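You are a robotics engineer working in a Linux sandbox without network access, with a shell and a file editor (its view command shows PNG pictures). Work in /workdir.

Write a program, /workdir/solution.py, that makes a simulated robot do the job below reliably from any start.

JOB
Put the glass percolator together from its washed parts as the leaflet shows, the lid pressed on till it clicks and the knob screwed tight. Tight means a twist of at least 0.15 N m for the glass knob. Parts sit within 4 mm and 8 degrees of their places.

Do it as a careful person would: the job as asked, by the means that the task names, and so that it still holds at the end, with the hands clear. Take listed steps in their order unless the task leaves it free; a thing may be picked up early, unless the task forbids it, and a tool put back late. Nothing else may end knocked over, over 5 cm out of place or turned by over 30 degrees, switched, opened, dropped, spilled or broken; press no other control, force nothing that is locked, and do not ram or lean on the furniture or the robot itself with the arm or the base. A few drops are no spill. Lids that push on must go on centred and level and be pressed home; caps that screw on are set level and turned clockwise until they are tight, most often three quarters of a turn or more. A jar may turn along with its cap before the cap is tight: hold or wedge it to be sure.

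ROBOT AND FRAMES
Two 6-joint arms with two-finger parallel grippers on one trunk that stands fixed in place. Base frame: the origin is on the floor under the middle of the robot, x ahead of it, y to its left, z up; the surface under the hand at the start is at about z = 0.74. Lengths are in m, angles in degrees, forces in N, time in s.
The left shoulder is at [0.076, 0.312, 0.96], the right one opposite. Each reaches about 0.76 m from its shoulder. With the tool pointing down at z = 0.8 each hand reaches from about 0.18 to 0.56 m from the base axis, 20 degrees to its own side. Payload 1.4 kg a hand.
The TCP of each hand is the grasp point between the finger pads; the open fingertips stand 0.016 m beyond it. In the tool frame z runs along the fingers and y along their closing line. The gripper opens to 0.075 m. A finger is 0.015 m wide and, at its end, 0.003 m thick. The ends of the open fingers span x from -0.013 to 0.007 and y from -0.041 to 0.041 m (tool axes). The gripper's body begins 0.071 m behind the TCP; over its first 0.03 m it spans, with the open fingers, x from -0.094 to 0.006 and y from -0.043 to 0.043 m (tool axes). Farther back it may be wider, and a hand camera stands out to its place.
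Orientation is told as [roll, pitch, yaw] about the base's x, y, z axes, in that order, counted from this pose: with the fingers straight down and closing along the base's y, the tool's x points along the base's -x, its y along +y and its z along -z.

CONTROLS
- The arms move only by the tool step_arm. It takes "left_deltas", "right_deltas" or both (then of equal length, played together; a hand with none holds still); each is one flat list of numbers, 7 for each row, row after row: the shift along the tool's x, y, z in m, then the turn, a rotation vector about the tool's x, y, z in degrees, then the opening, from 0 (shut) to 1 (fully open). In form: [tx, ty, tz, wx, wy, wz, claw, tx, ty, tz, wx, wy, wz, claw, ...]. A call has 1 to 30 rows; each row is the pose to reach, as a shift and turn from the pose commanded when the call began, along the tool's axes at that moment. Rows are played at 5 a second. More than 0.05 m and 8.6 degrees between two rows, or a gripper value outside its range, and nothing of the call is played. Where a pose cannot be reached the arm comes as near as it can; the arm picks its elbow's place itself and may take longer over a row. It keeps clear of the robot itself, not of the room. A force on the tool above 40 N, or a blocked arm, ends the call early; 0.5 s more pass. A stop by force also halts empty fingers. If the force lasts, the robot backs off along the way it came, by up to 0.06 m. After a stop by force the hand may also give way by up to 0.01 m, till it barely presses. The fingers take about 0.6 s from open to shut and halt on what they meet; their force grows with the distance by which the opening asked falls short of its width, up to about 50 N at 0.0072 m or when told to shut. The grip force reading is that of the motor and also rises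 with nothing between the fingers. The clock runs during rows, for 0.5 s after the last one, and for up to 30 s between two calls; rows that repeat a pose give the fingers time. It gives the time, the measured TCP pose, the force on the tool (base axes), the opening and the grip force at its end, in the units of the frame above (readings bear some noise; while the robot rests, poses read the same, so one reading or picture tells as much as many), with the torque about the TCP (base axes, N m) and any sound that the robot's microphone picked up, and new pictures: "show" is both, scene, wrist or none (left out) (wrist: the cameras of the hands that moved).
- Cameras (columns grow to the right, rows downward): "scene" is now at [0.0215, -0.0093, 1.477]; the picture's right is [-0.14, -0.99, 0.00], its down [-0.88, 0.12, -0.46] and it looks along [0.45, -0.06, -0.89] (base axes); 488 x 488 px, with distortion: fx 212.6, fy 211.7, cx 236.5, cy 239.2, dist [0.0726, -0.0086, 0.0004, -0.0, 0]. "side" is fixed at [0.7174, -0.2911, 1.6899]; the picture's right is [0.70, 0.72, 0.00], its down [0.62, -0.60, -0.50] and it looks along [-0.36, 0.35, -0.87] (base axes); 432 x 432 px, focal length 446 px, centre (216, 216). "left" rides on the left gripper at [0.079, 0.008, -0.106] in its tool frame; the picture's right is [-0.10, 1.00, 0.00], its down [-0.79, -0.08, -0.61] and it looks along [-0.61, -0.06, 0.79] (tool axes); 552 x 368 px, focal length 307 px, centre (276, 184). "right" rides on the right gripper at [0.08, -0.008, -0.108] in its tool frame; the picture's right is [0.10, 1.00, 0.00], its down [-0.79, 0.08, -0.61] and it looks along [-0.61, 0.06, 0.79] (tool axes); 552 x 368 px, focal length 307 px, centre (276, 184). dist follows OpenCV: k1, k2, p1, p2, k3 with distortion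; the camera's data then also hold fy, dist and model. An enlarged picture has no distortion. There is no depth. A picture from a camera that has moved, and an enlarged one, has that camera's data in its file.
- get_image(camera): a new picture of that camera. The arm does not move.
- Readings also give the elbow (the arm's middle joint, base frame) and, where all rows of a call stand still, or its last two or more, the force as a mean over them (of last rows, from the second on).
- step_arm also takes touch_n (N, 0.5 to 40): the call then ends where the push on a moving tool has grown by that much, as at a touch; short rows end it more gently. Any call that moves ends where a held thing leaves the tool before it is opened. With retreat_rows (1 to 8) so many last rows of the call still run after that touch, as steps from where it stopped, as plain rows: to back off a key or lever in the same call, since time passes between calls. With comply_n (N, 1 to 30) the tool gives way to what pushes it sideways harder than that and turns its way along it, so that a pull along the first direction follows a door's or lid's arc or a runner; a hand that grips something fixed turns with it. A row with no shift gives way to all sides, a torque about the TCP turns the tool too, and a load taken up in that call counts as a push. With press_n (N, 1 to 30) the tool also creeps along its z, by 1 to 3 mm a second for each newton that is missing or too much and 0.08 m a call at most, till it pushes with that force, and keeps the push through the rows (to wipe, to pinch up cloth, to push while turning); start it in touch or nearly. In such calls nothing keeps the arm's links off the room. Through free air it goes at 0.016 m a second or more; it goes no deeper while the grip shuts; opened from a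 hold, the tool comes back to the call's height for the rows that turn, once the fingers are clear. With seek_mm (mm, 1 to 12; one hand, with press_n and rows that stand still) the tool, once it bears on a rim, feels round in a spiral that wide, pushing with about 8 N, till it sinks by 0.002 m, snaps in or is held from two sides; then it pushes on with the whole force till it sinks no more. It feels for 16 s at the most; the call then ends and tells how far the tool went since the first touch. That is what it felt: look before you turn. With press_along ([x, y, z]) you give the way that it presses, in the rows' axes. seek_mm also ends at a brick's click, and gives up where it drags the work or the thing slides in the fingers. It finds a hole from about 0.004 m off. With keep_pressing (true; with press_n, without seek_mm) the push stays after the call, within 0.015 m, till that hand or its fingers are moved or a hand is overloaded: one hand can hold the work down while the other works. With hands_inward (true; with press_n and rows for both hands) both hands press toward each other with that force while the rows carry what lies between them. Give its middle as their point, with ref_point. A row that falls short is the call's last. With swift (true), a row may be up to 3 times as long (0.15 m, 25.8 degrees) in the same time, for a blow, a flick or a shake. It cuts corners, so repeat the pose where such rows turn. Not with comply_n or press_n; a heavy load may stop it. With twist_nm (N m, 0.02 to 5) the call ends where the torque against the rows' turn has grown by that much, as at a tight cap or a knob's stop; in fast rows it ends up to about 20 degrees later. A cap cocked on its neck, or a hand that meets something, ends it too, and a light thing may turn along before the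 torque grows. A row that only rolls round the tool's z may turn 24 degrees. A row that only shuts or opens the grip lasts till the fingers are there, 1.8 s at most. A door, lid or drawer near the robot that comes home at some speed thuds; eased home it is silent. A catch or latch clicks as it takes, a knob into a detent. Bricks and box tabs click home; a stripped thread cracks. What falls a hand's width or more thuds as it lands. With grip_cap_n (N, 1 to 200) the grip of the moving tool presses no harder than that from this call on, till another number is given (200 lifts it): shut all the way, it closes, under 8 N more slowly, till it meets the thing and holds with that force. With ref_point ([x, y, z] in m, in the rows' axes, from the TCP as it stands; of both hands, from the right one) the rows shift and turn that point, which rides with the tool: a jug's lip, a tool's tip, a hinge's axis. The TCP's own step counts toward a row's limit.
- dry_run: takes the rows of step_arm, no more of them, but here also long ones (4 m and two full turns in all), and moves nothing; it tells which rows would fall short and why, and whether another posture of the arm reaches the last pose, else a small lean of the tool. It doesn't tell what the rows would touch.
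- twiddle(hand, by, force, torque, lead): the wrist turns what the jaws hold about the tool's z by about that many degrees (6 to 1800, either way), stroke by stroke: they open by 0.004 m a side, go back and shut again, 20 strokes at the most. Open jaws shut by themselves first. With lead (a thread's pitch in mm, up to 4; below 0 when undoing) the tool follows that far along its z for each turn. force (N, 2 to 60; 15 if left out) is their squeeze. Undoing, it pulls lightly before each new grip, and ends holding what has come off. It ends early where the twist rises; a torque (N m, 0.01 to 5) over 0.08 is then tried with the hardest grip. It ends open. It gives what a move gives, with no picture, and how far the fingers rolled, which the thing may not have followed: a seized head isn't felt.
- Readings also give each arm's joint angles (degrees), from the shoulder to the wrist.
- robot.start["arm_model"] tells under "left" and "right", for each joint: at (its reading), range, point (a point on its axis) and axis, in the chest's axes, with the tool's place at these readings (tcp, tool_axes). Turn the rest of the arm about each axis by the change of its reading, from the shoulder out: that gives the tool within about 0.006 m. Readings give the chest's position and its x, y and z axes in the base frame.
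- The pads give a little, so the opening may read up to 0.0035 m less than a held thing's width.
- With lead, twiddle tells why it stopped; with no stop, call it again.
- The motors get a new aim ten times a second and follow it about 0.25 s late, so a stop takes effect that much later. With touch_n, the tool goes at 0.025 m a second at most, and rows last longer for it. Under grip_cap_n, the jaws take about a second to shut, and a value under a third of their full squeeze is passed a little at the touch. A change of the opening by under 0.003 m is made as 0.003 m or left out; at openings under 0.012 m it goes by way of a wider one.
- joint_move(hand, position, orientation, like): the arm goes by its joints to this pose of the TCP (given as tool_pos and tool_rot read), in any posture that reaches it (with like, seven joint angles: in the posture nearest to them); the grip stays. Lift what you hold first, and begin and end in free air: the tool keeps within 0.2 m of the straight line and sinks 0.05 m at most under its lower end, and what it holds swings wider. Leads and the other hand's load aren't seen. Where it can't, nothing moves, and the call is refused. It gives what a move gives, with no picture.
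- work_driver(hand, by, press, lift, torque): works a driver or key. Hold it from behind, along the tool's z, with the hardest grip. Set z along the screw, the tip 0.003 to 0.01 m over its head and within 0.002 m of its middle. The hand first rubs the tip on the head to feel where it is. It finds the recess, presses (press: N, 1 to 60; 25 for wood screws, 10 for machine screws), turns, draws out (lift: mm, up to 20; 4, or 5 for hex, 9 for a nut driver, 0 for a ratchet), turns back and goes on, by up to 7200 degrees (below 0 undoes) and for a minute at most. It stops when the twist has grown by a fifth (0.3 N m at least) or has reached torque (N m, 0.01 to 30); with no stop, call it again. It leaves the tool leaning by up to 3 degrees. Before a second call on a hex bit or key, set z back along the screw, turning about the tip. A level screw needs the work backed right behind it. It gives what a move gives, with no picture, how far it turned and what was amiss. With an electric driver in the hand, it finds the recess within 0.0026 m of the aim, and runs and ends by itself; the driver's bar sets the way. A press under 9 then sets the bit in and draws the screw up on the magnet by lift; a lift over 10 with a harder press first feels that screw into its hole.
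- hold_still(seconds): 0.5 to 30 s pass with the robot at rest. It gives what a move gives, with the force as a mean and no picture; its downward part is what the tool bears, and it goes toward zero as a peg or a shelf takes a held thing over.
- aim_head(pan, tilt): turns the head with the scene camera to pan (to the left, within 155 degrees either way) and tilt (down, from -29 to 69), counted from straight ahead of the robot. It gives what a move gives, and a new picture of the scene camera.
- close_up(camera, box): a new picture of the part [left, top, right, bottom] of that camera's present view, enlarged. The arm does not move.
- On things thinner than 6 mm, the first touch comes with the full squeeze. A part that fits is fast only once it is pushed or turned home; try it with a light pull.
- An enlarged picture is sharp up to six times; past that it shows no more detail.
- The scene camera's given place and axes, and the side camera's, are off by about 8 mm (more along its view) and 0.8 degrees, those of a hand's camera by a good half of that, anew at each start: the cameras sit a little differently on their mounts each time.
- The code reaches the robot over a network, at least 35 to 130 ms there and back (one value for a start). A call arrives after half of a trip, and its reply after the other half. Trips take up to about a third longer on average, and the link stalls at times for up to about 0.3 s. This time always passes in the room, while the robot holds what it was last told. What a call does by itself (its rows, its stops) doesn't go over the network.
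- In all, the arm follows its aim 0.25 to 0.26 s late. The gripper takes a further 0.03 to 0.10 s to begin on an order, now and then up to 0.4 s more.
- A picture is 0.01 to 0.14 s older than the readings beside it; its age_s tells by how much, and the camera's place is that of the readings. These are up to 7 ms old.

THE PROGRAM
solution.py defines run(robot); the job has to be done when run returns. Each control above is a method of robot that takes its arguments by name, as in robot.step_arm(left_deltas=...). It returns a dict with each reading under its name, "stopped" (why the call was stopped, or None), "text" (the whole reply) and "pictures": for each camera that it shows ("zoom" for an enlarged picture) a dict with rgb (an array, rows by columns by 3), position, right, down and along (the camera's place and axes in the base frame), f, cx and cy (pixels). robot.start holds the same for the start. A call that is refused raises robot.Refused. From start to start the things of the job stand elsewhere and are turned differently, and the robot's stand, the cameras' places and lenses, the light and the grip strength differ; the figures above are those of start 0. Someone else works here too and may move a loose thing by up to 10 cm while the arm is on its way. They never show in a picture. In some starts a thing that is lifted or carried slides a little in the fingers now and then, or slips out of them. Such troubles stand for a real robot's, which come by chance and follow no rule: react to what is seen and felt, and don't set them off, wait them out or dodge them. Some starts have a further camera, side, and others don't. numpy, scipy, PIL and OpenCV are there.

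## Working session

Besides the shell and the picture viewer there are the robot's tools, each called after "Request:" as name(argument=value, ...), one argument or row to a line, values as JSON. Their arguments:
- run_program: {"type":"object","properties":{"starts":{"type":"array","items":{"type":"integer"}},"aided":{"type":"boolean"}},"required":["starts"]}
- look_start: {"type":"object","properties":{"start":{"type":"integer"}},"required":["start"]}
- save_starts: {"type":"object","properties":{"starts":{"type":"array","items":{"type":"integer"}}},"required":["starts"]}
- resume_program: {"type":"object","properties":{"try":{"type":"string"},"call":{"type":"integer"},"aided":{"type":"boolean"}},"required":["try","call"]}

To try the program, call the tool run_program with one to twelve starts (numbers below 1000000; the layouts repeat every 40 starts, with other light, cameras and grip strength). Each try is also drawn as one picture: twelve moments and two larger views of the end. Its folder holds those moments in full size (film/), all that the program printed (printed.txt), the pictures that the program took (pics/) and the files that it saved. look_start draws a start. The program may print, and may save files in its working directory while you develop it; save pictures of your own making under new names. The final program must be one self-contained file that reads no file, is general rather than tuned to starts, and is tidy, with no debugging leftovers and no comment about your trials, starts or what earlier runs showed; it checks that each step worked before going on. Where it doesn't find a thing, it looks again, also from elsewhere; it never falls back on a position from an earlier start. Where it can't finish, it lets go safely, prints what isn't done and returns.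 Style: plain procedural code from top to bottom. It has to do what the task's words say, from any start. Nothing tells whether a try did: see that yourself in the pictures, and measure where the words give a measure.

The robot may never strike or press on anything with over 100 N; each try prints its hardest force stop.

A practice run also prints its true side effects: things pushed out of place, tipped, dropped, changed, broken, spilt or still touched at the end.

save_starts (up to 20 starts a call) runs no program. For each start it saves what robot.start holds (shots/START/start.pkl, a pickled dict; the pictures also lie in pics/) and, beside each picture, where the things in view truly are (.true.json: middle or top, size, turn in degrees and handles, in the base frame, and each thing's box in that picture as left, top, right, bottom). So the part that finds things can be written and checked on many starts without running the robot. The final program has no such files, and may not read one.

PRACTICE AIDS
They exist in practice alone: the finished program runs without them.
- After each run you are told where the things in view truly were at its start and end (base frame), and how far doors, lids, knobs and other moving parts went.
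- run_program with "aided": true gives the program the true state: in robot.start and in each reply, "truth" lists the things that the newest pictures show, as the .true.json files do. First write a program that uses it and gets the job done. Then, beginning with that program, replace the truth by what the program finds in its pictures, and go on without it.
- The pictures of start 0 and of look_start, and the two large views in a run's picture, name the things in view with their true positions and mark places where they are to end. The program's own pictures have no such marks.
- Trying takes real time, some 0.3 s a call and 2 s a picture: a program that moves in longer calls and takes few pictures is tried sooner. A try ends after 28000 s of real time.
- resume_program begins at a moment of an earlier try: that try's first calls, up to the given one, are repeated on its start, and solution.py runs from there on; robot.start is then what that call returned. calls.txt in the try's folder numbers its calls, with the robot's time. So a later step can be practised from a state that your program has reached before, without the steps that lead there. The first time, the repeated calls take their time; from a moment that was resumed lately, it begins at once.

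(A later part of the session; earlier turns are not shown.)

```bash
cd /workdir; cat src/a_head.py src/b_arm.py
```

```text
"""Put the glass percolator together.

The head camera finds the parts. Each part is then picked and set in its place under the eye of the hand's
own camera, which fits edge models of the parts to its pictures. Lengths are in m and angles in degrees,
except in the edge models, which are written in mm. Poses are 4 x 4 frames in the base frame; a part's own
frame has its origin in the middle of its underside and z along its axis.
"""
import cv2
import numpy as np
from scipy.spatial import ConvexHull
from scipy.spatial.transform import Rotation

TABLE = 0.74
UP = np.array([0.0, 0.0, 1.0])
DOWN = np.diag([-1.0, 1.0, -1.0])
HANDS = ("left", "right")
FULL_GAP = 0.075

POT, STEM, SPRING, COLLAR = "percolator pot", "pump stem", "basket spring", "brass collar"
BASKET, FILTER, PLATE, LID = "coffee basket", "mesh filter", "spreader plate", "pot lid"
RING, KNOB = "sealing ring", "glass knob"
ORDER = (STEM, SPRING, COLLAR, BASKET, FILTER, PLATE, LID, RING, KNOB)

# Outer radius and height of each part.
SIZE = {POT: (0.046, 0.133), STEM: (0.028, 0.142), SPRING: (0.007, 0.018), COLLAR: (0.010, 0.009),
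        BASKET: (0.030, 0.036), FILTER: (0.0265, 0.020), PLATE: (0.030, 0.015), LID: (0.046, 0.032),
        RING: (0.020, 0.004), KNOB: (0.019, 0.028)}


class Trouble(Exception):
    """A step did not work out."""


# ---------------------------------------------------------------- geometry

def unit(v):
    return v / np.linalg.norm(v, axis=-1, keepdims=True)


def turn(vector):
    return Rotation.from_rotvec(vector).as_matrix()


def turn_of(rot):
    return Rotation.from_matrix(rot).as_rotvec()


def frame(rot, pos):
    out = np.zeros(np.broadcast_shapes(np.shape(rot)[:-2], np.shape(pos)[:-1]) + (4, 4))
    out[..., :3, :3], out[..., :3, 3], out[..., 3, 3] = rot, pos, 1
    return out


def upright(pos):
    return frame(np.eye(3), pos)


def shifted(pose, by):
    return frame(pose[..., :3, :3], pose[..., :3, 3] + by)


def carry(pose, points):
    return points @ np.swapaxes(pose[..., :3, :3], -1, -2) + (pose[:3, 3] if pose.ndim == 2 else pose[..., None, :3, 3])


def swing(a, b):
    """The smallest rotation that takes direction a to direction b."""
    cross = np.cross(a, b)
    return turn(unit(cross + 1e-12) * np.arctan2(np.linalg.norm(cross), a @ b))


def angle_between(a, b):
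    return np.degrees(np.arctan2(np.linalg.norm(np.cross(a, b)), a @ b))


def attitude(yaw, pitch, roll=0.0):
    angles = np.stack(np.broadcast_arrays(roll, pitch, yaw), -1)
    rots = Rotation.from_euler("xyz", angles.reshape(-1, 3), degrees=True).as_matrix()
    return rots.reshape(angles.shape + (3,)) @ DOWN


def heading(v):
    return np.degrees(np.arctan2(v[..., 1], v[..., 0]))


def level(yaw):
    return np.stack([np.cos(np.radians(yaw)), np.sin(np.radians(yaw)), 0.0 * yaw], -1)


# ---------------------------------------------------------------- the arms

JOINTS = [0, 1, 3, 4, 5, 6]
FRICTION = np.array([0.52, 1.6, 1.0, 1.3, 1.15, 0.92])
STIFFNESS = np.radians([80.0, 80, 80, 10, 10, 10])
# The elbow's range. Nearer to the straight arm than this, the hand does not go where it is sent.
ELBOW = 34.0, 150.0
# A shoulder that trails its aim by much more than this counts as blocked, and the move is stopped.
MOST_LAG = 10.0
# A resting hand that reads more upward force than this (N) bears on something.
BEARING = 4.5


def new_arm(robot, hand):
    """The state of one arm. q is what its motors read; error is how far its joints (degrees) and its base
    (degrees about x and y, mm) truly lie from what they read, and doubt is the covariance of that."""
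    start = robot.start
    given = {key: np.array(value, float) for key, value in start["arm_model"][hand].items()}
    arm = {"robot": robot, "hand": hand, "at": given["at"][JOINTS], "limits": given["range"][JOINTS].T,
           "axis": unit(given["axis"][JOINTS]), "point": given["point"][JOINTS],
           "tool": frame(Rotation.from_matrix(given["tool_axes"].T).as_matrix(), given["tcp"]),
           "chest": upright(start["chest position"]), "drift": np.eye(4), "error": np.zeros(11),
           "sag": np.zeros(6), "friction": FRICTION.copy(), "kick": np.array([FRICTION, FRICTION]),
           "gap": FULL_GAP, "held": None, "slipped": False, "heard": "", "adrift": False, "idle": [], "stiff": []}
    arm["base"] = carry(arm["chest"], arm["point"][0])
    note_reading(arm, start)
    arm["aim"] = arm["q"]
    return arm


def forward(arm, q):
    """For joint angles (any number of sets): the tool's pose, and each joint's axis and a point on it."""
    angles = np.radians(q - arm["at"])[..., None, None]
    pose = np.broadcast_to(arm["drift"] @ arm["chest"], np.shape(q)[:-1] + (4, 4))
    axes, points = [], []
    for j, (axis, point) in enumerate(zip(arm["axis"], arm["point"])):
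        axes.append(pose[..., :3, :3] @ axis)
        points.append(pose[..., :3, :3] @ point + pose[..., :3, 3])
        k = np.cross(np.eye(3), axis)
        rot = np.eye(3) + np.sin(angles[..., j, :, :]) * k + (1 - np.cos(angles[..., j, :, :])) * (k @ k)
        pose = pose @ frame(rot, point - rot @ point)
    return pose @ arm["tool"], np.stack(axes, -2), np.stack(points, -2)


def jacobian(axes, points, at):
    """Shift of the point (m) and turn (rad) for a degree of each joint."""
    return np.radians(np.swapaxes(np.concatenate([np.cross(axes, at[..., None, :] - points), axes], -1), -1, -2))


def inverse(arm, goal, seed=None, margin=3.0):
    """Joint angles for tool poses, and by how much (m) each is missed."""
    low, high = arm["limits"] + [[margin], [-margin]]
    low[2], high[2] = ELBOW
    if seed is None:
        seed = np.zeros(goal.shape[:-2] + (6,)) + [0, 45, 85, 30, 90, 0]
        seed[..., 0] = heading(goal[..., :3, 3] - arm["base"]) * arm["axis"][0, 2]
    q = np.clip(seed + np.zeros(goal.shape[:-2] + (6,)), low, high)
    weight = np.array([1, 1, 1, 0.3, 0.3, 0.3])
    for _ in range(30):
        pose, axes, points = forward(arm, q)
        spin = turn_of((goal[..., :3, :3] @ np.swapaxes(pose[..., :3, :3], -1, -2)).reshape(-1, 3, 3))
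        error = np.concatenate([goal[..., :3, 3] - pose[..., :3, 3], spin.reshape(q.shape[:-1] + (3,))], -1) * weight
        if np.abs(error).max() < 1e-5:
            break
        jac = jacobian(axes, points, pose[..., :3, 3]) * weight[:, None]
        for _ in range(2):
            back = np.swapaxes(jac, -1, -2)
            step = np.linalg.solve(back @ jac + 2e-8 * np.eye(6), back @ error[..., None])[..., 0]
            jac = jac * ~((q <= low) & (step < 0) | (q >= high) & (step > 0))[..., None, :]
        q = np.clip(q + step / np.maximum(1, np.abs(step).max(-1, keepdims=True) / 25), low, high)
    return q, np.linalg.norm(error, axis=-1)


def note_reading(arm, reply):
    hand = arm["hand"]
    q = np.array(reply[hand + "_joint angles"])[JOINTS]
    pose, axes, points = forward(arm, q)
    jac = jacobian(axes, points, pose[:3, 3])[:3]
    rounding = carry(arm["drift"], np.array(reply[hand + "_tool_pos"])) - pose[:3, 3]
    arm["q"] = q + jac.T @ np.linalg.solve(jac @ jac.T + 1e-6 * np.eye(3), rounding)
    arm["opening"], arm["force"] = reply[hand + "_finger_gap"], np.array(reply[hand + "_contact_force"])
    arm["reply"] = reply


def joints(arm):
    return arm["q"] + arm["error"][:6]


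def tool_pose(arm):
    return forward(arm, joints(arm))[0]


def send(arm, aims, gap=None, **options):
    """Play motor aims, one to a row."""
    arm["gap"] = arm["gap"] if gap is None else gap
    aims = np.clip(aims, arm["limits"][0] + 0.3, arm["limits"][1] - 0.3)
    aims[:, 2] = np.maximum(aims[:, 2], ELBOW[0] - 3)
    poses = [forward(arm, arm["aim"])[0]]
    for pose in forward(arm, aims)[0]:
        shift, spin = pose[:3, 3] - poses[-1][:3, 3], turn_of(pose[:3, :3] @ poses[-1][:3, :3].T)
        count = int(max(np.linalg.norm(shift) / 0.045, np.degrees(np.linalg.norm(spin)) / 8)) + 1
        poses += [frame(turn(-spin * k / count) @ pose[:3, :3], pose[:3, 3] - shift * k / count)
                  for k in reversed(range(count))]
    arm["aim"] = aims[-1]
    for first in range(0, len(poses) - 1, 30):
        steps = np.linalg.inv(poses[first]) @ np.array(poses[first + 1:first + 31])
        claw = np.full(len(steps), min(arm["gap"] / FULL_GAP, 1.0))
        rows = np.c_[steps[:, :3, 3], np.degrees(turn_of(steps[:, :3, :3])), claw]
        try:
            reply = arm["robot"].step_arm(**{arm["hand"] + "_deltas": rows.ravel().tolist()}, **options)
        except arm["robot"].Refused as refusal:
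            arm["aim"], arm["adrift"] = arm["q"], True
            raise Trouble("a move of the %s arm was refused: %s" % (arm["hand"], refusal)) from refusal
        arm["heard"] += " " + (reply.get("heard") or "")
        for each in (arm, arm["other"]):
            note_reading(each, reply)
        if reply["stopped"] or "out of reach" in reply["text"]:
            for each in (arm, arm["other"]) if reply["stopped"] else (arm,):
                each["aim"] = each["q"]
            arm["adrift"] |= not reply["stopped"]
            if "left the tool" in (reply["stopped"] or ""):
                arm["held"] = None
            raise Trouble("the %s arm stopped: %s" % (arm["hand"], reply["stopped"] or "out of reach"))


def take_up_aim(arm):
    """After a row that fell short, where the motors are aimed is not known. A move by the joints sets it afresh."""
    robot, hand, reply = arm["robot"], arm["hand"], arm["reply"]
    try:
        reply = robot.joint_move(hand=hand, position=reply[hand + "_tool_pos"], orientation=reply[hand + "_tool_rot"],
                                 like=reply[hand + "_joint angles"])
    except robot.Refused:
        return
    arm["aim"], arm["adrift"] = arm["q"], False
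    note_reading(arm, reply)


def glide(arm, path, gap=None, pace=1.0, free=True):
    """Go through these joint angles. Each motor is aimed ahead by as much as its friction holds it back,
    which is learnt from the moves that end in free air."""
    path = np.vstack([joints(arm), path]) - arm["error"][:6]
    fine = np.vstack([np.linspace(a, b, 12, endpoint=False) for a, b in zip(path, path[1:])] + [path[-1]])
    poses = forward(arm, fine)[0]
    spin = np.degrees(np.linalg.norm(turn_of(poses[1:, :3, :3] @ np.swapaxes(poses[:-1, :3, :3], 1, 2)), axis=1))
    shift = np.linalg.norm(np.diff(poses[:, :3, 3], axis=0), axis=1)
    swept = np.abs(np.diff(fine, axis=0)).max(1)
    length = np.r_[0, np.cumsum(np.max([shift / 0.022, spin / 4.0, swept / 5], 0) + 1e-9)]
    share = np.linspace(0, 1, int(length[-1] / pace) + 3)
    share -= 0.08 * np.sin(2 * np.pi * share) - 0.12 * share * (1 - share)
    rows = np.array([np.interp(share * length[-1], length, column) for column in fine.T]).T
    way, aims = np.zeros(6), []
    for before, row in zip(rows, rows[1:]):
        way = np.clip(way + (row - before) / 0.25, -1, 1)
        aims.append(row + arm["sag"] + way * arm["friction"])
    send(arm, aims + [aims[-1]] * 2 + [rows[-1] + arm["sag"]], gap)
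    moved = np.abs(rows[-1] - rows[max(0, len(rows) - 4)]) > 0.8
    short = np.clip(rows[-1] - arm["q"], -0.6, 0.6) * moved * free
    arm["sag"] += 0.2 * short
    arm["friction"] = np.clip(arm["friction"] + 0.2 * short * way, 0.5 * FRICTION, 2 * FRICTION)


def set_gap(arm, gap, **options):
    send(arm, [arm["q"] + arm["sag"]] * 3, gap, **options)


def way_to(arm, point, goal, used):
    """By how much these three joints have to turn to bring a point that rides with the tool to the goal."""
    step = np.zeros(6)
    for _ in range(2):
        pose, axes, points = forward(arm, joints(arm) + step)
        at = carry(pose, point)
        step[used] += np.linalg.solve(jacobian(axes, points, at)[:3, used], goal - at)
    return step


def creep(arm, step, tolerance):
    """Turn the joints by small angles, with short kicks against their friction, till each is within its tolerance."""
    goal = arm["q"] + step
    for _ in range(10):
        before, want = arm["q"], np.abs(goal - arm["q"])
        way = np.sign(goal - before) * (want > tolerance)
        if not way.any():
            break
        side = (way > 0).astype(int), np.arange(6)
        rest = np.where(way == 0, goal, before) + arm["sag"]
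        send(arm, [rest + way * (arm["kick"][side] + 1.2 * want)] * 2 + [rest + way * want])
        if arm["force"][2] > BEARING:
            break
        short = np.abs(way) * want - (arm["q"] - before) * way
        arm["kick"][side] += np.clip(0.5 * short + 0.06 * FRICTION * (short > 0.75 * want), -0.15, 0.25)
        arm["kick"] = np.clip(arm["kick"], 0.4 * FRICTION, 2.2 * FRICTION)


def strain(arm, q, point, force):
    """How far the motors have to be aimed beyond q for the tool to exert this force at a point of its own."""
    pose, axes, points = forward(arm, q)
    return force @ np.degrees(jacobian(axes, points, carry(pose, point))[:3]) / STIFFNESS


def shove(arm, poses, point, force):
    """Move through these poses while pushing straight down with a point of the tool."""
    path = inverse(arm, poses, joints(arm), 1.0)[0]
    lead = arm["sag"] - arm["error"][:6] + np.clip((path[-1] - joints(arm)) / 0.25, -1, 1) * arm["friction"]
    force = min(force, (MOST_LAG - (path[-1] + lead - arm["q"])[1]) / strain(arm, path[-1], point, -UP)[1])
    aims = [q + lead + strain(arm, q, point, -force * UP) for q in path]
    send(arm, aims + aims[-1:] * 2)


def press(arm, point, force):
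    """Push straight down with a point of the tool."""
    aim = arm["q"] + arm["sag"] + strain(arm, joints(arm), point, -force * UP)
    send(arm, list(np.linspace(arm["aim"], aim, 4)[1:]) + [aim] * 2)
```

```bash
cd /workdir; cat src/c_plan.py src/e_eye.py
```

```text
# ---------------------------------------------------------------- keeping clear

# Balls (x, y, z, radius in mm, tool frame) that fill one finger, y counted from its pad, and the hand.
FINGER_BALLS = np.array([[-10, 2, 12, 4], [-3, 2, 12, 4], [3, 2, 12, 4], [0, 4, 0, 7], [-10, 4, 0, 7], [-19, 4, 0, 7],
                         [-3, 7, -18, 10], [-18, 7, -18, 10], [-33, 7, -18, 10], [-8, 11, -42, 14], [-32, 11, -42, 14],
                         [-56, 11, -42, 14], [-82, 12, -55, 13]]) / 1000
HAND_BALLS = np.array([[x, y, -82, 25] for x in (-73, -44, -15) for y in (-25, 25)]
                      + [[-44, 0, -120, 35], [-44, 0, -160, 35]]
                      + [[10, 0, -110, 12], [45, 0, -110, 12], [83, 0, -116, 22]]) / 1000
PLATFORM = np.array([[-0.2, -0.43, 0.798], [0.155, 0.43, 0.848]])
BOARD = np.array([[-0.085, -0.032, 0], [0.085, 0.032, 0.014]])
BLOCKS = 0.05


def body_balls(arm, q, gap, held=None):
    """Centres and radii of the balls that fill the hand, what it holds, and the arm from the elbow on."""
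    pose, _, points = forward(arm, q)
    finger = FINGER_BALLS + [0, gap / 2, 0, 0]
    own = np.vstack([finger, finger * [1, -1, 1, 1], HAND_BALLS] + ([] if held is None else [held]))
    wrist, elbow, bend = carry(pose, np.array([[-0.044, 0, -0.165]]))[..., 0, :], points[..., 2, :], points[..., 3, :]
    links = [wrist + (points[..., 4, :] - wrist) * share for share in (0, 0.9, 1.8)]
    links += [bend + (elbow - bend) * share for share in (0, 0.25, 0.5, 0.75)]
    centres = np.concatenate([carry(pose, own[:, :3]), np.stack(links, -2)], -2)
    return centres, np.r_[own[:, 3], np.full(len(links), 0.04)]


def part_balls(name, pose):
    """Balls that fill a part at this pose."""
    radius, height = SIZE[name]
    size = min(height / 2, radius, 0.008)
    rim = [[*(level(a)[:2] * (radius - size)), size, size] for a in range(0, 360, 30)]
    balls = np.array(rim + [[0, 0, z, size] for z in np.arange(size, height, 0.015)])
    return np.c_[carry(pose, balls[:, :3]), balls[:, 3]]


def pot_axis(world, height=0.0):
    """The point on the pot's axis at that height above its foot."""
    return world["parts"][POT][:3, 3] + UP * height


def posts(world, skip=()):
    """What stands on the table, as upright cylinders: x, y, radius and the height of the top."""
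    out = [[0.0, 0.0, 0.0, 0.0]]
    for name, pose in world["parts"].items():
        radius, height = SIZE[name]
        if name in skip:
            continue
        if name == POT:
            top = 0.181 if KNOB in world["stack"] else 0.158 if LID in world["stack"] else 0.147
            out += [[*pose[:2, 3], radius, pose[2, 3] + 0.142], [*pose[:2, 3], 0.02, pose[2, 3] + top]]
        elif name == STEM and pose[2, 2] > 0.9:
            out += [[*pose[:2, 3], 0.008, pose[2, 3] + height], [*pose[:2, 3], radius, pose[2, 3] + 0.015]]
        else:
            ends = carry(pose, np.outer(np.linspace(0, height, 5), UP))[0 if pose[2, 2] < 0.9 else 4:]
            out += [[x, y, radius, z + radius * np.hypot(*pose[:2, 2])] for x, y, z in ends]
    if POT in world["parts"]:
        pot = world["parts"][POT]
        for x, radius, top in ((0.06, 0.012, 0.122), (0.082, 0.014, 0.122), (-0.06, 0.014, 0.135)):
            out.append([*carry(pot, np.array([x, 0, 0]))[:2], radius, TABLE + top])
    return np.array(out)


def box_corners(box):
    return box[np.indices((2, 2, 2)).reshape(3, -1).T, np.arange(3)]


def box_distance(points, low, high):
    beyond = np.maximum(low - points, points - high)
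    return np.linalg.norm(np.maximum(beyond, 0), axis=-1) + np.minimum(beyond.max(-1), 0)


def post_distance(points, stand):
    aside = np.linalg.norm(points[..., None, :2] - stand[:, :2], axis=-1) - stand[:, 2]
    above = points[..., None, 2] - stand[:, 3]
    return (np.hypot(np.maximum(aside, 0), np.maximum(above, 0)) + np.minimum(np.maximum(aside, above), 0)).min(-1)


def clearance(world, arm, q, gap, held=None, skip=(), mind_other=False):
    """For each set of joint angles the least distance to the things on the table and to the robot itself."""
    centres, radii = body_balls(arm, q, gap, held)
    other, own = arm["other"], carry(np.linalg.inv(arm["drift"]), centres)
    trunk = np.array([[0, 0, 0.05, 1.6], [*arm["base"][:2], 0.047, 1.01], [*other["base"][:2], 0.05, 1.25]])
    room = np.minimum(post_distance(own, trunk), box_distance(own, *PLATFORM)) - world["margin"]
    room = np.minimum(room, post_distance(centres, posts(world, skip)))
    for pose, low, high in world["boxes"]:
        room = np.minimum(room, box_distance(carry(np.linalg.inv(pose), centres), low, high))
    # The table is no hindrance to the fingers and what they hold.
    counts = 2 * len(FINGER_BALLS), len(HAND_BALLS), 0 if held is None else len(held), 7
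    excused = np.repeat([0.04, 0, 0.04, 0], counts)
    room = np.minimum(room, centres[..., 2] - TABLE + excused)
    if world["board"] is not None:
        on_board = any(world["parts"][name][2, 3] > TABLE + 0.01 for name in skip if name in world["parts"])
        above = box_distance(carry(np.linalg.inv(world["board"]), centres), *BOARD)
        room = np.minimum(room, above + excused * on_board)
    if mind_other:
        far, far_radii = (x[2 * len(FINGER_BALLS) - 1:] for x in body_balls(other, joints(other), other["gap"]))
        room = np.minimum(room, (np.linalg.norm(centres[..., None, :] - far, axis=-1) - far_radii - 0.02).min(-1))
    return (room - radii).min(-1)


def crowding(room):
    """The cost of having only so much room."""
    return np.where(room > -0.004, (np.maximum(0.02 - room, 0) / 0.008) ** 2, np.inf)


def load(arm):
    return None if arm["held"] is None else part_balls(arm["held"], arm["grasp"])


def raised(arm, q, heights, reaches):
    """Postures above this one: at each height, and drawn in to each reach."""
    pose = forward(arm, q)[0]
    out = pose[:2, 3] - arm["base"][:2]
    goals = [frame(pose[:3, :3], np.r_[arm["base"][:2] + out * min(1, limit / np.hypot(*out)), max(z, pose[2, 3])])
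             for z in heights for limit in reaches]
    return inverse(arm, np.array(goals), q)[0]


def travel(world, arm, goal, gap=None, skip=()):
    """Move to these joint angles by the shortest of some ways that keeps clear of everything."""
    gap = arm["gap"] if gap is None else gap
    width = arm["opening"] if arm["held"] else max(gap, arm["opening"])
    start = joints(arm)
    heights, reaches = (0.82, 0.87, 0.92, 0.97, 1.02, 1.06), (0.8, 0.42, 0.3)
    ups, downs = raised(arm, start, heights, reaches), raised(arm, goal, heights, reaches)
    ways = [[start, start, goal, goal]] + [[start, a, b, goal] for a, b in zip(ups, downs)]
    ways += [[start, a, goal, goal] for a in ups] + [[start, start, b, goal] for b in downs]
    ways = np.array(ways)
    samples = np.concatenate([np.linspace(ways[:, k], ways[:, k + 1], n) for k, n in enumerate((8, 24, 8))])
    tips = forward(arm, samples)[0][..., :3, 3]
    length = np.linalg.norm(np.diff(tips, axis=0), axis=-1).sum(0)
    best, best_cost = None, np.inf
    for k in np.argsort(length):
        if length[k] > best_cost:
            break
        room = clearance(world, arm, samples[:, k], width, load(arm), skip, True)
        ends = [room[i] + 0.25 * np.linalg.norm(tips[:, k] - tips[i, k], axis=1) for i in (0, -1)]
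        lack = np.maximum(np.minimum(np.minimum(*ends), 0.035) - room, 0).max()
        if length[k] + 40 * lack < best_cost:
            best, best_cost, best_lack = ways[k], length[k] + 40 * lack, lack
    if best_lack > 0.025:
        raise Trouble("there is no clear way for the %s arm" % arm["hand"])
    glide(arm, best[1:], gap)


def park(world, arm):
    """Fold the arm away to its own side, out of the head camera's view."""
    side = 1 if arm["hand"] == "left" else -1
    goal = frame(attitude(75 * side, 0), np.r_[(arm["base"] + 0.2 * level(75 * side))[:2], 0.99])
    q = inverse(arm, goal)[0]
    if np.abs(q - joints(arm)).max() > 8:
        travel(world, arm, q)



# ---------------------------------------------------------------- seeing with the hands

def snap(arm, points, margin):
    """An enlarged picture from the hand's camera that takes in these points and so much round them."""
    lens, size, tool = arm["lens"], arm["lens"]["size"], tool_pose(arm)
    uv, depth = project(dict(lens, camera=tool @ arm["mount"]), points)
    pad = margin * lens["f"] / max(depth.min(), 0.05)
    low, high = np.clip(uv.min(0) - pad, 0, size), np.clip(uv.max(0) + pad, 0, size)
    half = size * np.clip(((high - low) / size).max(), 0.17, 0.99) / 2
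    middle = np.clip((low + high) / 2, half, size - half)
    reply = arm["robot"].close_up(camera=arm["hand"], box=np.r_[middle - half, middle + half].tolist())
    return hand_picture(reply["pictures"]["zoom"], arm)


def finger_model(gap):
    edges = []
    for corners in both_fingers(FINGER_OUTLINE, gap):
        for a, b in zip(corners, corners[1:]):
            points = np.linspace(a, b, int(np.linalg.norm(b - a) ** 0.7) + 3)[1:-1]
            edges.append(np.c_[points, np.tile(np.r_[unit(b - a), 0, 0], (len(points), 1))])
    return model([0, 0, 0, 0], *edges)


def find_mount(arm):
    """Find where the camera truly sits on the hand from the outlines of the fingers. Gives how well they fit."""
    mounts = []
    for gap in (0.025, 0.06):
        set_gap(arm, gap)
        fingers, tool = finger_model(arm["opening"]), tool_pose(arm)
        pic = snap(arm, carry(tool, fingers["at"]), 0.01)
        pic["hulls"], pic["free"][:] = (), True
        pose = locate(fingers, [tool], pic, 0.012, 0.01, 8, tilt=0.4)[0]
        pose, score, _ = fit(fingers, pose, [pic], (0.004, 0.004, 0.004, 0.3, 0.3, 0.3), tool, (3, 2, 2))
        mounts.append((score, np.linalg.inv(pose) @ pic["camera"]))
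    score, mount = max(mounts, key=lambda x: x[0])
    if score > 0.4:
        arm["mount"] = mount
    return score


def error_effect(arm, q, at):
    """How each of the arm's errors shifts a point that rides with the tool (mm) and tilts it (degrees)."""
    _, axes, points = forward(arm, q)
    effect = jacobian(np.vstack([axes, np.eye(3)[:2]]), np.vstack([points, arm["base"], arm["base"]]), at)
    return np.c_[np.vstack([1000 * effect[:3], np.degrees(effect[3:5])]), np.eye(5, 3)]


def believe(arm, error, doubt):
    rot = turn(np.radians(np.r_[error[6:8], 0]))
    arm["error"], arm["doubt"] = error, doubt
    arm["drift"] = frame(rot, arm["base"] - rot @ arm["base"] + error[8:] / 1000)


def correct(arm, effect, miss, noise):
    """One step of a Kalman filter on the arm's errors. A miss that is far too large is left out."""
    spread = effect @ arm["doubt"] @ effect.T + noise
    use = np.abs(miss) < 3.5 * np.sqrt(np.diag(spread))
    use[:2] = use[:2].all()
    gain = arm["doubt"] @ effect[use].T @ np.linalg.inv(spread[use][:, use])
    believe(arm, arm["error"] + gain @ miss[use], arm["doubt"] - gain @ effect[use] @ arm["doubt"])


def ready_arm(arm):
    """What is known before the arm has seen anything: it sags, and its hand is turned more than it is shifted."""
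    shot = arm["robot"].start["pictures"][arm["hand"]]
    arm["lens"] = {"f": shot["f"], "centre": np.array([shot["cx"], shot["cy"]]),
                   "size": np.array(shot["rgb"].shape[1::-1], float)}
    arm["mount"] = np.linalg.inv(tool_pose(arm)) @ camera_of(shot)
    arm["error"][7] = -1.0
    arm["doubt"] = np.diag(np.square([0.7, 0.3, 0.3, 2.0, 1.3, 2.0, 0.25, 0.5, 25, 25, 15]))
    at = np.r_[arm["base"][:2] * 0.7 + [0.36, 0], 0.8]
    effect = error_effect(arm, inverse(arm, frame(attitude(0, -20), at))[0], at)[:3]
    correct(arm, effect, [0, 0, -3.7] - effect @ arm["error"], np.diag(np.square([16, 16, 4])))
    arm["at first"] = arm["error"], arm["doubt"]


def distrust(arm):
    """A thing is not where the hand looked. It may have been moved, or so may one that the arm has learnt from."""
    error, doubt = arm["at first"]
    believe(arm, (arm["error"] + error) / 2, doubt)


def unsure(arm, at):
    """How far aside from a known point of the table the hand may truly be."""
    effect = error_effect(arm, joints(arm), at)[:2]
    return 0.012 + 2.3 * np.sqrt(np.linalg.eigvalsh(effect @ arm["doubt"] @ effect.T).max()) / 1000


def learn(arm, seen, cov, known, within=3):
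    """Correct the arm's errors by a thing that is known to stand upright there, within so many mm.
    Gives its pose as seen after that."""
    in_tool = np.linalg.inv(tool_pose(arm)) @ seen
    miss = np.r_[1000 * (known - seen[:3, 3]), np.degrees(np.cross(seen[:3, 2], UP)[:2])]
    scale = np.r_[1000, 1000, 1000, np.degrees([1, 1])]
    noise = 4 * cov[:5, :5] * np.outer(scale, scale) + np.diag(np.square([within, within, 0.8, 0.35, 0.35]))
    arm["doubt"] = arm["doubt"] + np.diag(np.square([0, 0, 0, 0.08, 0.08, 0.08, 0, 0, 0.4, 0.4, 0.2]))
    correct(arm, error_effect(arm, joints(arm), seen[:3, 3]), miss, noise)
    return tool_pose(arm) @ in_tool
```

```bash
cd /workdir; cat src/d_vision.py
```

```text
# ---------------------------------------------------------------- edge models in pictures

def prepare(shot, camera=None):
    """A picture with its gradients. The camera's frame is the picture's own unless one is given."""
    rgb = shot["rgb"].astype(np.float32)
    red, green, blue = np.moveaxis(rgb, 2, 0)
    lab = cv2.GaussianBlur(np.dstack([rgb.mean(2), (red - blue) * 0.6, (red + blue - 2 * green) * 0.35]), (0, 0), 0.8)
    gx, gy = cv2.Sobel(lab, -1, 1, 0, scale=0.125), cv2.Sobel(lab, -1, 0, 1, scale=0.125)
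    return {"rgb": shot["rgb"], "lab": lab, "gx": gx, "gy": gy, "free": np.ones(lab.shape[:2], bool),
            "grain": float(np.median(np.sqrt((gx[::3, ::3] ** 2 + gy[::3, ::3] ** 2).sum(2)))),
            "camera": camera_of(shot) if camera is None else camera,
            "f": shot["f"], "centre": np.array([shot["cx"], shot["cy"]]) - 0.5}


def camera_of(shot):
    return frame(Rotation.from_matrix(np.c_[shot["right"], shot["down"], shot["along"]]).as_matrix(), shot["position"])


def project(pic, points):
    x = (points - pic["camera"][:3, 3]) @ pic["camera"][:3, :3]
    return pic["centre"] + pic["f"] * x[..., :2] / np.maximum(x[..., 2:], 1e-3), x[..., 2]


def ray(pic, uv):
    x = (np.asarray(uv, float) - pic["centre"]) / pic["f"]
    return np.concatenate([x, np.ones_like(x[..., :1])], -1) @ pic["camera"][:3, :3].T


def onto_plane(pic, uv, z):
    eye, way = pic["camera"][:3, 3], ray(pic, uv)
    return eye + way * (z - eye[2]) / np.minimum(way[..., 2:], -1e-3)


def edge_offsets(pic, uv, normal, span):
    """For each point the offset along its normal to the best edge nearby, and that edge's strength (0 to 1)."""
    s = np.arange(-np.ceil(span) - 1, np.ceil(span) + 1.01, 0.5 if span < 8 else 1.0)
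    tangent = np.c_[-normal[:, 1], normal[:, 0]]
    across, sideways = 0, 0
    for shift in (-1.5, 0, 1.5):
        xy = ((uv + shift * tangent)[:, None] + s[:, None] * normal[:, None]).astype(np.float32)
        gx, gy = (cv2.remap(pic[k], xy, None, cv2.INTER_LINEAR) for k in ("gx", "gy"))
        across = across + (gx * normal[:, :1, None] + gy * normal[:, 1:, None]) / 3
        sideways = sideways + (gx * tangent[:, :1, None] + gy * tangent[:, 1:, None]) / 3
    g = np.linalg.norm(across, axis=2)
    clean = np.maximum(g ** 2 - 6 * (sideways ** 2).sum(2), 0)
    strength = (clean / (g ** 2 + (1.5 * pic["grain"] + 0.8) ** 2))[:, 1:-1]
    peak = (g[:, 1:-1] >= g[:, :-2]) & (g[:, 1:-1] > g[:, 2:])
    merit = peak * strength * g[:, 1:-1] ** 0.3 * np.exp(-(s[1:-1] / span) ** 2 * 1.5)
    k, i = merit.argmax(1), np.arange(len(uv))
    a, b, c = g[i, k], g[i, k + 1], g[i, k + 2]
    fine = np.clip(0.5 * (a - c) / np.minimum(a - 2 * b + c, -1e-6), -0.5, 0.5)
    return s[k + 1] + fine * (s[1] - s[0]), np.where(merit[i, k] > 0, strength[i, k], 0)


NEAR, FAR, UNDER = 1, -1, 2


def circle(r, z, half=0, bulge=0.0):
    """A round edge, its near or far half, or one that shows only from under the part. With a bulge it is the outline
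    of a rounded edge of that radius round this circle: the outer outline, or below zero the inner one."""
    a = np.linspace(0, 2 * np.pi, 8 * int(4.5 + r / 5), endpoint=False)
    return np.column_stack(np.broadcast_arrays(r * np.cos(a), r * np.sin(a), z, -np.sin(a), np.cos(a), 0, bulge, half))


def flanks(r, low, high):
    """The two outlines of a cylinder."""
    z = np.linspace(low, high, 7 + 2 * int((high - low) / 8))[1:-1]
    return np.vstack([np.column_stack(np.broadcast_arrays(0, 0, z, 0, 0, 1, side, 0)) for side in (r, -r)])


def wire(points, radius):
    """The two outlines of a bent wire."""
    along = unit(np.gradient(points, axis=0))
    return np.vstack([np.column_stack([points, along, np.full(len(points), side), np.zeros(len(points))])
                      for side in (radius, -radius)])


def coil(r, turns, heights, radius):
    t = np.linspace(turns[0], turns[-1], 180)
    return wire(np.c_[r * np.cos(2 * np.pi * t), r * np.sin(2 * np.pi * t), np.interp(t, turns, heights)], radius)


def model(profile, *edges):
    """Edges, and the profile (r, z, r, z, ...) of a solid of revolution just inside them that hides what is behind."""
    e = np.vstack(edges)
    return {"at": e[:, :3] / 1000, "along": e[:, 3:6], "bulge": e[:, 6] / 1000, "half": e[:, 7],
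            "profile": np.reshape(profile, (-1, 2)) / 1000}


MODELS = {
    POT: model([45.6, 106, 45.6, 116], circle(44.61, 132), circle(41.89, 131.2), circle(45.83, 117.9, NEAR),
               circle(45.83, 104.6, NEAR), circle(44.11, 117.7, FAR), circle(44.11, 103.7, FAR), flanks(44.96, 8, 100)),
    STEM: model([0, 0.3, 27.5, 0.3, 27.5, 3.6, 7, 13, 3.6, 13, 3.6, 55.6, 7.2, 55.6, 7.2, 57, 3.6, 57,
                 3.6, 140.2, 2, 141.9, 0, 141.9],
                circle(27.9, 3.9, FAR), circle(27.9, 4.25, NEAR), flanks(3.88, 16, 54), flanks(3.88, 60, 139),
                circle(3.88, 140.45), circle(2.19, 142.1), circle(7.52, 57.3)),
    SPRING: model([], coil(5.82, [0, 0.72, 5.3, 6.02], [0.8, 0.85, 17.35, 17.4], 0.63)),
    COLLAR: model([4.8, 0.3, 9.3, 0.3, 9.3, 8.6, 5.6, 8.6, 4.8, 0.3],
                  circle(8.86, 8.11, FAR, 1.02), circle(8.86, 1.02, NEAR, 1.02), flanks(9.88, 1, 8),
                  circle(5.43, 9.1, NEAR), circle(4.58, 7.98, FAR), circle(9.9, 8.4, NEAR),
                  circle(9.6, 0.25, UNDER), circle(5, 0.1, UNDER)),
    BASKET: model([5, 0.3, 29, 0.3, 29.5, 2, 29.5, 35.6, 28.2, 35.6, 28.2, 2, 5.9, 2, 5.9, 35.5, 5, 35.5, 5, 0.3],
                  circle(29.93, 35.9), circle(27.86, 35.9), circle(28.55, 1.38, NEAR, 1.38), flanks(29.93, 2, 34),
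                  circle(6.18, 35.85), circle(4.52, 35.85), flanks(6.18, 10, 34),
                  circle(29.5, 0.25, UNDER), circle(4.52, 0, UNDER)),
    FILTER: model([7.5, 0.3, 26, 0.3, 26, 1.2, 10, 1.2, 10, 18.6, 7.5, 18.6, 7.5, 0.3],
                  circle(26.4, 1.57, FAR), circle(26.4, 1.39, NEAR), circle(9.65, 18.6, FAR, 0.71),
                  flanks(10.36, 3, 19), circle(7.03, 19.72, NEAR), circle(7.1, 19.52, FAR), circle(10.36, 1.84, NEAR),
                  circle(26.4, 0, UNDER), circle(7.05, 0, UNDER)),
    PLATE: model([5, 0.3, 29, 0.3, 29, 1.5, 8.4, 1.5, 8.4, 13.5, 7.5, 14.5, 5, 14.5, 5, 0.3],
                 circle(29.47, 1.83), circle(6.87, 13.5, FAR, 1.96), flanks(8.83, 3, 14), circle(4.55, 14.9),
                 circle(8.17, 15, NEAR), circle(8.83, 1.83, NEAR), circle(29.47, 0, UNDER), circle(4.55, 0, UNDER)),
    LID: model([40, 0.3, 40, 7.3, 45.5, 7.3, 45.5, 9.6, 19, 17.9, 13.7, 17.9, 13.7, 31.5, 12.2, 31.5, 12.2, 15],
               circle(45.86, 9.87), circle(45.86, 7.02, NEAR), circle(14, 31.86), circle(11.85, 31.86),
               flanks(14, 20, 31), circle(14, 18.17, NEAR)),
    RING: model([16.1, 0.6, 19.4, 0.6, 19.4, 2.7, 16.1, 2.7, 16.1, 0.6], circle(19.05, 2.49, FAR, 0.85),
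                circle(19.05, 0.85, NEAR, 0.85), circle(16.36, 2.54, NEAR, -0.8), circle(16.36, 0.8, FAR, -0.8)),
    KNOB: model([0, 0.3, 18.6, 0.3, 18.6, 17.4, 16.8, 22.7, 10, 27.6, 0, 27.6],
                circle(19.02, 17.62), circle(17.07, 22.98), circle(9.97, 28.03),
                circle(18.72, 0.3, NEAR, 0.3), flanks(19.02, 1, 17), circle(18.8, 0, UNDER), circle(15.4, 0, UNDER)),
}


def behind_solid(profile, points, eye):
    """Which points a solid of revolution hides from the eye (all in the solid's frame)."""
    way = unit(eye - points)
    climb = np.where(np.abs(way[:, 2:]) < 1e-4, 1e-4, way[:, 2:])
    r0, z0 = profile[:-1].T
    dr, dz = np.diff(profile, axis=0).T
    t0, dt = (z0 - points[:, 2:]) / climb, dz / climb
    ax, ay = points[:, :1] + way[:, :1] * t0, points[:, 1:2] + way[:, 1:2] * t0
    bx, by = way[:, :1] * dt, way[:, 1:2] * dt
    a, b, c = bx * bx + by * by - dr * dr, ax * bx + ay * by - r0 * dr, ax * ax + ay * ay - r0 * r0
    root = b * b - a * c
    out = np.zeros(len(points), bool)
    for sign in (-1, 1):
        s = (-b + sign * np.sqrt(np.maximum(root, 0))) / np.where(a == 0, 1e-18, a)
        out |= ((root > 1e-9 * b * b) & (s >= 0) & (s <= 1) & (t0 + s * dt > 0.0005)).any(1)
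    return out


def behind_hull(planes, points, eye, margin=0.0004):
    """Which points a convex body, given by its planes, hides from the eye."""
    here, there = points @ planes[:, :3].T + planes[:, 3] - margin, planes[:, :3] @ eye + planes[:, 3] - margin
    cut = here / np.where(here == there, 1e-12, here - there)
    enter = np.where(here > 0, np.where(there > 0, np.inf, cut), 0).max(1)
    return enter < np.where((there > 0) & (here <= 0), cut, 1).min(1)


def outline(m, pose, pic):
    """The model's edge points in the base frame, their pixels, their normals there, and which can be seen."""
    camera = pic["camera"][:3, 3]
    eye = (camera - pose[:3, 3]) @ pose[:3, :3]
    t, bulge = m["along"], m["bulge"][:, None]
    v = eye - m["at"]
    v = v - t * (v * t).sum(1, keepdims=True)
    lean = np.minimum(np.abs(bulge) / np.linalg.norm(v, axis=1, keepdims=True), 1)
    local = m["at"] + bulge * np.sqrt(1 - lean ** 2) * np.cross(t, unit(v)) + np.abs(bulge) * lean * unit(v)
    points = carry(pose, local)
    uv, depth = project(pic, points)
    d = unit(project(pic, points + 1e-5 * t @ pose[:3, :3].T)[0] - uv + 1e-12)
    facing = np.where(m["half"] == UNDER, -eye[2], m["half"] * ((eye - m["at"]) * m["at"])[:, :2].sum(1))
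    seen = (depth > 0.02) & (facing >= 0)
    seen &= ~behind_solid(m["profile"], local, eye)
    if not len(m["profile"]):
        # A bare wire: its nearer runs hide the farther ones.
        spine, near = project(pic, carry(pose, m["at"][:len(uv) // 2]))
        width = 1.25 * m["bulge"][0] * pic["f"] / near
        seen &= ~((((uv[:, None] - spine) ** 2).sum(2) < width ** 2) & (near < depth[:, None] - 0.0008)).any(1)
    return points, uv, np.c_[d[:, 1], -d[:, 0]], seen


def in_view(pic, points, uv):
    """Which points lie in the picture and behind nothing that is known to be in the way."""
    camera = pic["camera"][:3, 3]
    seen = (uv > 2).all(1) & (uv < np.array(pic["free"].shape[::-1]) - 3).all(1)
    for planes in pic.get("hulls", ()):
        seen &= ~behind_hull(planes, points, camera)
    for profile, pose in pic.get("solids", ()):
        back = np.linalg.inv(pose)
        seen &= ~behind_solid(profile, carry(back, points), carry(back, camera))
    return seen


def fit(m, pose, pics, slack=(0.02, 0.02, 0.02, 6, 6, 0.01), prior=None, spans=(6, 5, 4, 3, 2.5, 2, 2)):
    """Pull the model's pose onto the edges in the pictures. Slack is how far it may stray from the prior along the
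    base's axes and about its own. Gives the pose, the share of its edges that was found, and the covariance."""
    prior = pose if prior is None else prior
    stiff = np.diag(1 / np.square(np.r_[slack[:3], np.radians(slack[3:])]))
    stiff[3:, 3:] = prior[:3, :3] @ stiff[3:, 3:] @ prior[:3, :3].T
    score, info = 0.0, stiff
    for span in spans:
        rows, offsets, strengths, total = [], [], [], 0
        for pic in pics:
            points, uv, normal, seen = outline(m, pose, pic)
            total += seen.sum()
            seen &= in_view(pic, points, uv)
            if seen.sum() < 8:
                continue
            points, uv, normal = points[seen], uv[seen], normal[seen]
            offset, strength = edge_offsets(pic, uv, normal, span)
            pull = np.c_[pic["f"] * normal, -((uv - pic["centre"]) * normal).sum(1)] @ pic["camera"][:3, :3].T
            pull /= project(pic, points)[1][:, None]
            rows.append(np.c_[pull, np.cross(points - pose[:3, 3], pull)])
            offsets.append(offset)
            strengths.append(strength)
        if not rows:
            return pose, 0.0, np.linalg.inv(stiff)
        rows, offsets, strengths = np.vstack(rows), np.concatenate(offsets), np.concatenate(strengths)
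        off = np.r_[pose[:3, 3] - prior[:3, 3], turn_of(pose[:3, :3] @ prior[:3, :3].T)]
        step = np.zeros(6)
        for width in np.geomspace(span * 0.6, 0.45 + 0.1 * span, 5):
            weight = 0.5 * strengths / (1 + ((offsets - rows @ step) / width) ** 2) ** 2
            info = rows.T @ (rows * weight[:, None]) + stiff
            step = np.linalg.solve(info, rows.T @ (weight * offsets) - stiff @ off)
        score = np.sum(strengths / (1 + (offsets - rows @ step) ** 4)) / max(len(rows), 0.3 * total)
        pose = frame(turn(step[3:]) @ pose[:3, :3], pose[:3, 3] + step[:3])
    return pose, score, np.linalg.inv(info)


def least_found(m, pose, pic):
    """The share of the model's edges that is found, among those that run in the direction where it is least."""
    points, uv, normal, seen = outline(m, pose, pic)
    seen &= in_view(pic, points, uv)
    if seen.sum() < 8:
        return 0.0
    offsets, strengths = edge_offsets(pic, uv[seen], normal[seen], 2)
    facing = (normal[seen] @ level(np.arange(0, 180, 15.0))[:, :2].T) ** 4 + 1e-9
    return ((strengths / (1 + offsets ** 4)) @ facing / facing.sum(0)).min()


def polish(m, found, pics, slack, prior):
    """Fit again from poses that look much alike, to get out of a fit to the wrong one of two close edges."""
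    pivot = m["at"].mean(0)
    radius = np.linalg.norm(m["at"] - pivot, axis=1).mean()
    for _ in range(3):
        pose = found[0]
        middle = carry(pose, pivot)
        line = middle - pics[0]["camera"][:3, 3]
        pixel = np.linalg.norm(line) / pics[0]["f"]
        across = unit(np.cross(line, pose[:3, 2]))
        guesses = []
        for sign in (-1, 1):
            rot = turn(across * sign * min(4 * pixel / radius, np.radians(slack[3])))
            guesses += [frame(rot @ pose[:3, :3], middle + rot @ (pose[:3, 3] - middle)),
                        shifted(pose, line * sign * 3 * pixel / radius), shifted(pose, pose[:3, 2] * sign * 5 * pixel)]
        best = max((fit(m, guess, pics, slack, prior, (4, 3, 2, 2)) for guess in guesses), key=lambda x: x[1])
        if best[1] < found[1] + 0.02:
            break
        found = best
    return found


def edge_field(pic, blur):
    """How strong the edges are, by doubled direction, as two channels."""
    if ("field", blur) not in pic:
        gx, gy = pic["gx"], pic["gy"]
        xx, yy, xy = ((a * b).sum(2) for a, b in ((gx, gx), (gy, gy), (gx, gy)))
        field = np.dstack([xx - yy, 2 * xy]) / (xx + yy + (2 * pic["grain"] + 1) ** 2)[..., None]
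        pic["field", blur] = cv2.GaussianBlur(field * pic["free"][..., None], (0, 0), blur)
    return pic["field", blur]


def slide(m, pose, pic, window, blur=1.6, count=3):
    """Slide the model's outline over the picture by up to so many pixels: the best shifts, with their scores."""
    _, uv, normal, seen = outline(m, pose, pic)
    seen &= (uv > -window).all(1) & (uv < np.array(pic["free"].shape[::-1]) + window).all(1)
    if seen.sum() < 8:
        return []
    uv, normal = np.rint(uv[seen]).astype(int), normal[seen]
    low, high = uv.min(0), uv.max(0)
    stamp = np.zeros((high[1] - low[1] + 1, high[0] - low[0] + 1, 2), np.float32)
    doubled = np.c_[normal[:, 0] ** 2 - normal[:, 1] ** 2, 2 * normal.prod(1)]
    np.add.at(stamp, (uv[:, 1] - low[1], uv[:, 0] - low[0]), doubled)
    shift = np.float32([[1, 0, window - low[0]], [0, 1, window - low[1]]])
    size = stamp.shape[1] + 2 * window, stamp.shape[0] + 2 * window
    area = cv2.warpAffine(edge_field(pic, blur), shift, size, flags=cv2.INTER_NEAREST)
    match = cv2.matchTemplate(area, stamp, cv2.TM_CCORR) / len(uv)
    v, u = np.nonzero(match >= cv2.dilate(match, np.ones((7, 7))))
    return [(match[v[k], u[k]], np.array([u[k], v[k]]) - window) for k in np.argsort(-match[v, u])[:count]]


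def locate(m, poses, pic, aside=0.03, deep=0.02, tries=4, tilt=6.0, spin=0.01):
    """Search across and along the line of sight round each of the expected poses, then fit the best finds."""
    eye, found = pic["camera"][:3, 3], []
    for pose in poses:
        middle = carry(pose, m["at"].mean(0))
        z = project(pic, middle)[1]
        size = np.ptp(m["at"], axis=0).max() * pic["f"] / z
        for dz in np.linspace(-deep, deep, 1 + 2 * int(deep / z * size / 7 + 0.6)) if deep / z * size > 2.8 else [0]:
            guess = shifted(pose, (middle - eye) * dz / z)
            for score, shift in slide(m, guess, pic, int(np.clip(aside * pic["f"] / z, 2, 250))):
                found.append((score, shifted(guess, pic["camera"][:3, :2] @ shift * (z + dz) / pic["f"])))
    found.sort(key=lambda x: -x[0])
    slack = (0.01, 0.01, 0.01, tilt, tilt, spin)
    fits = [(fit(m, guess, [pic], slack), guess) for _, guess in found[:tries]]
    best, guess = max(fits, key=lambda x: x[0][1], default=((poses[0], 0.0, None), None))
    if best[1] < 0.15:
        return best
    return polish(m, best, [pic], slack, frame(swing(best[0][:3, 2], guess[:3, 2]) @ best[0][:3, :3], best[0][:3, 3]))


# One finger's corners (x, distance from its pad, z in mm): its outline as its camera sees it, and its two bodies.
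FINGER_OUTLINE = np.array([[-45.5, 1.64, -29.1], [-9.2, -0.22, 13.06], [4.39, 0.18, 15.85], [4.39, 2.85, 15.04],
                           [4.64, 7.59, -12.16], [4.88, 24.15, -52.24]])
FINGER_WAIST = [[4.6, 0.5, -12.2], [4.6, 7.6, -12.2], [-31, 0.9, -12.2], [-31, 7.6, -12.2]]
FINGER_BODIES = (FINGER_WAIST + [[4.4, 0, 15.9], [4.4, 2.9, 15.1], [-10, 0, 14], [-10, 2.9, 14]],
                 FINGER_WAIST + [[5, 3, -64], [5, 25, -52], [6, 25, -64], [-73, 2.5, -64], [-73, 25, -64]])
RAILS = [[x, y, z] for x in (-94, 7) for y in (-62, 62) for z in (-62.5, -90)]


def both_fingers(corners, gap):
    return [(np.array(corners) + [0, gap * 500, 0]) * [1, side, 1] for side in (1, -1)]


def hand_bodies(gap):
    """The corners of the convex bodies that make up the hand, in the tool's frame."""
    fingers = [finger for body in FINGER_BODIES for finger in both_fingers(body, gap)]
    return [np.array(corners) / 1000 for corners in [RAILS] + fingers]


def hand_picture(shot, arm):
    """A hand camera's picture, with the hand's own shape and the robot's platform marked as being in the way."""
    pic = prepare(shot, tool_pose(arm) @ arm["mount"])
    bodies = [carry(tool_pose(arm), corners) for corners in hand_bodies(arm["opening"])]
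    pic["hulls"] = [ConvexHull(corners).equations for corners in bodies + [carry(arm["drift"], box_corners(PLATFORM))]]
    hand = np.zeros(pic["free"].shape, np.uint8)
    for corners in bodies:
        cv2.fillConvexPoly(hand, cv2.convexHull(np.rint(project(pic, corners)[0]).astype(np.int32)), 1)
    pic["free"] = cv2.dilate(hand, np.ones((7, 7))) == 0
    return pic
```

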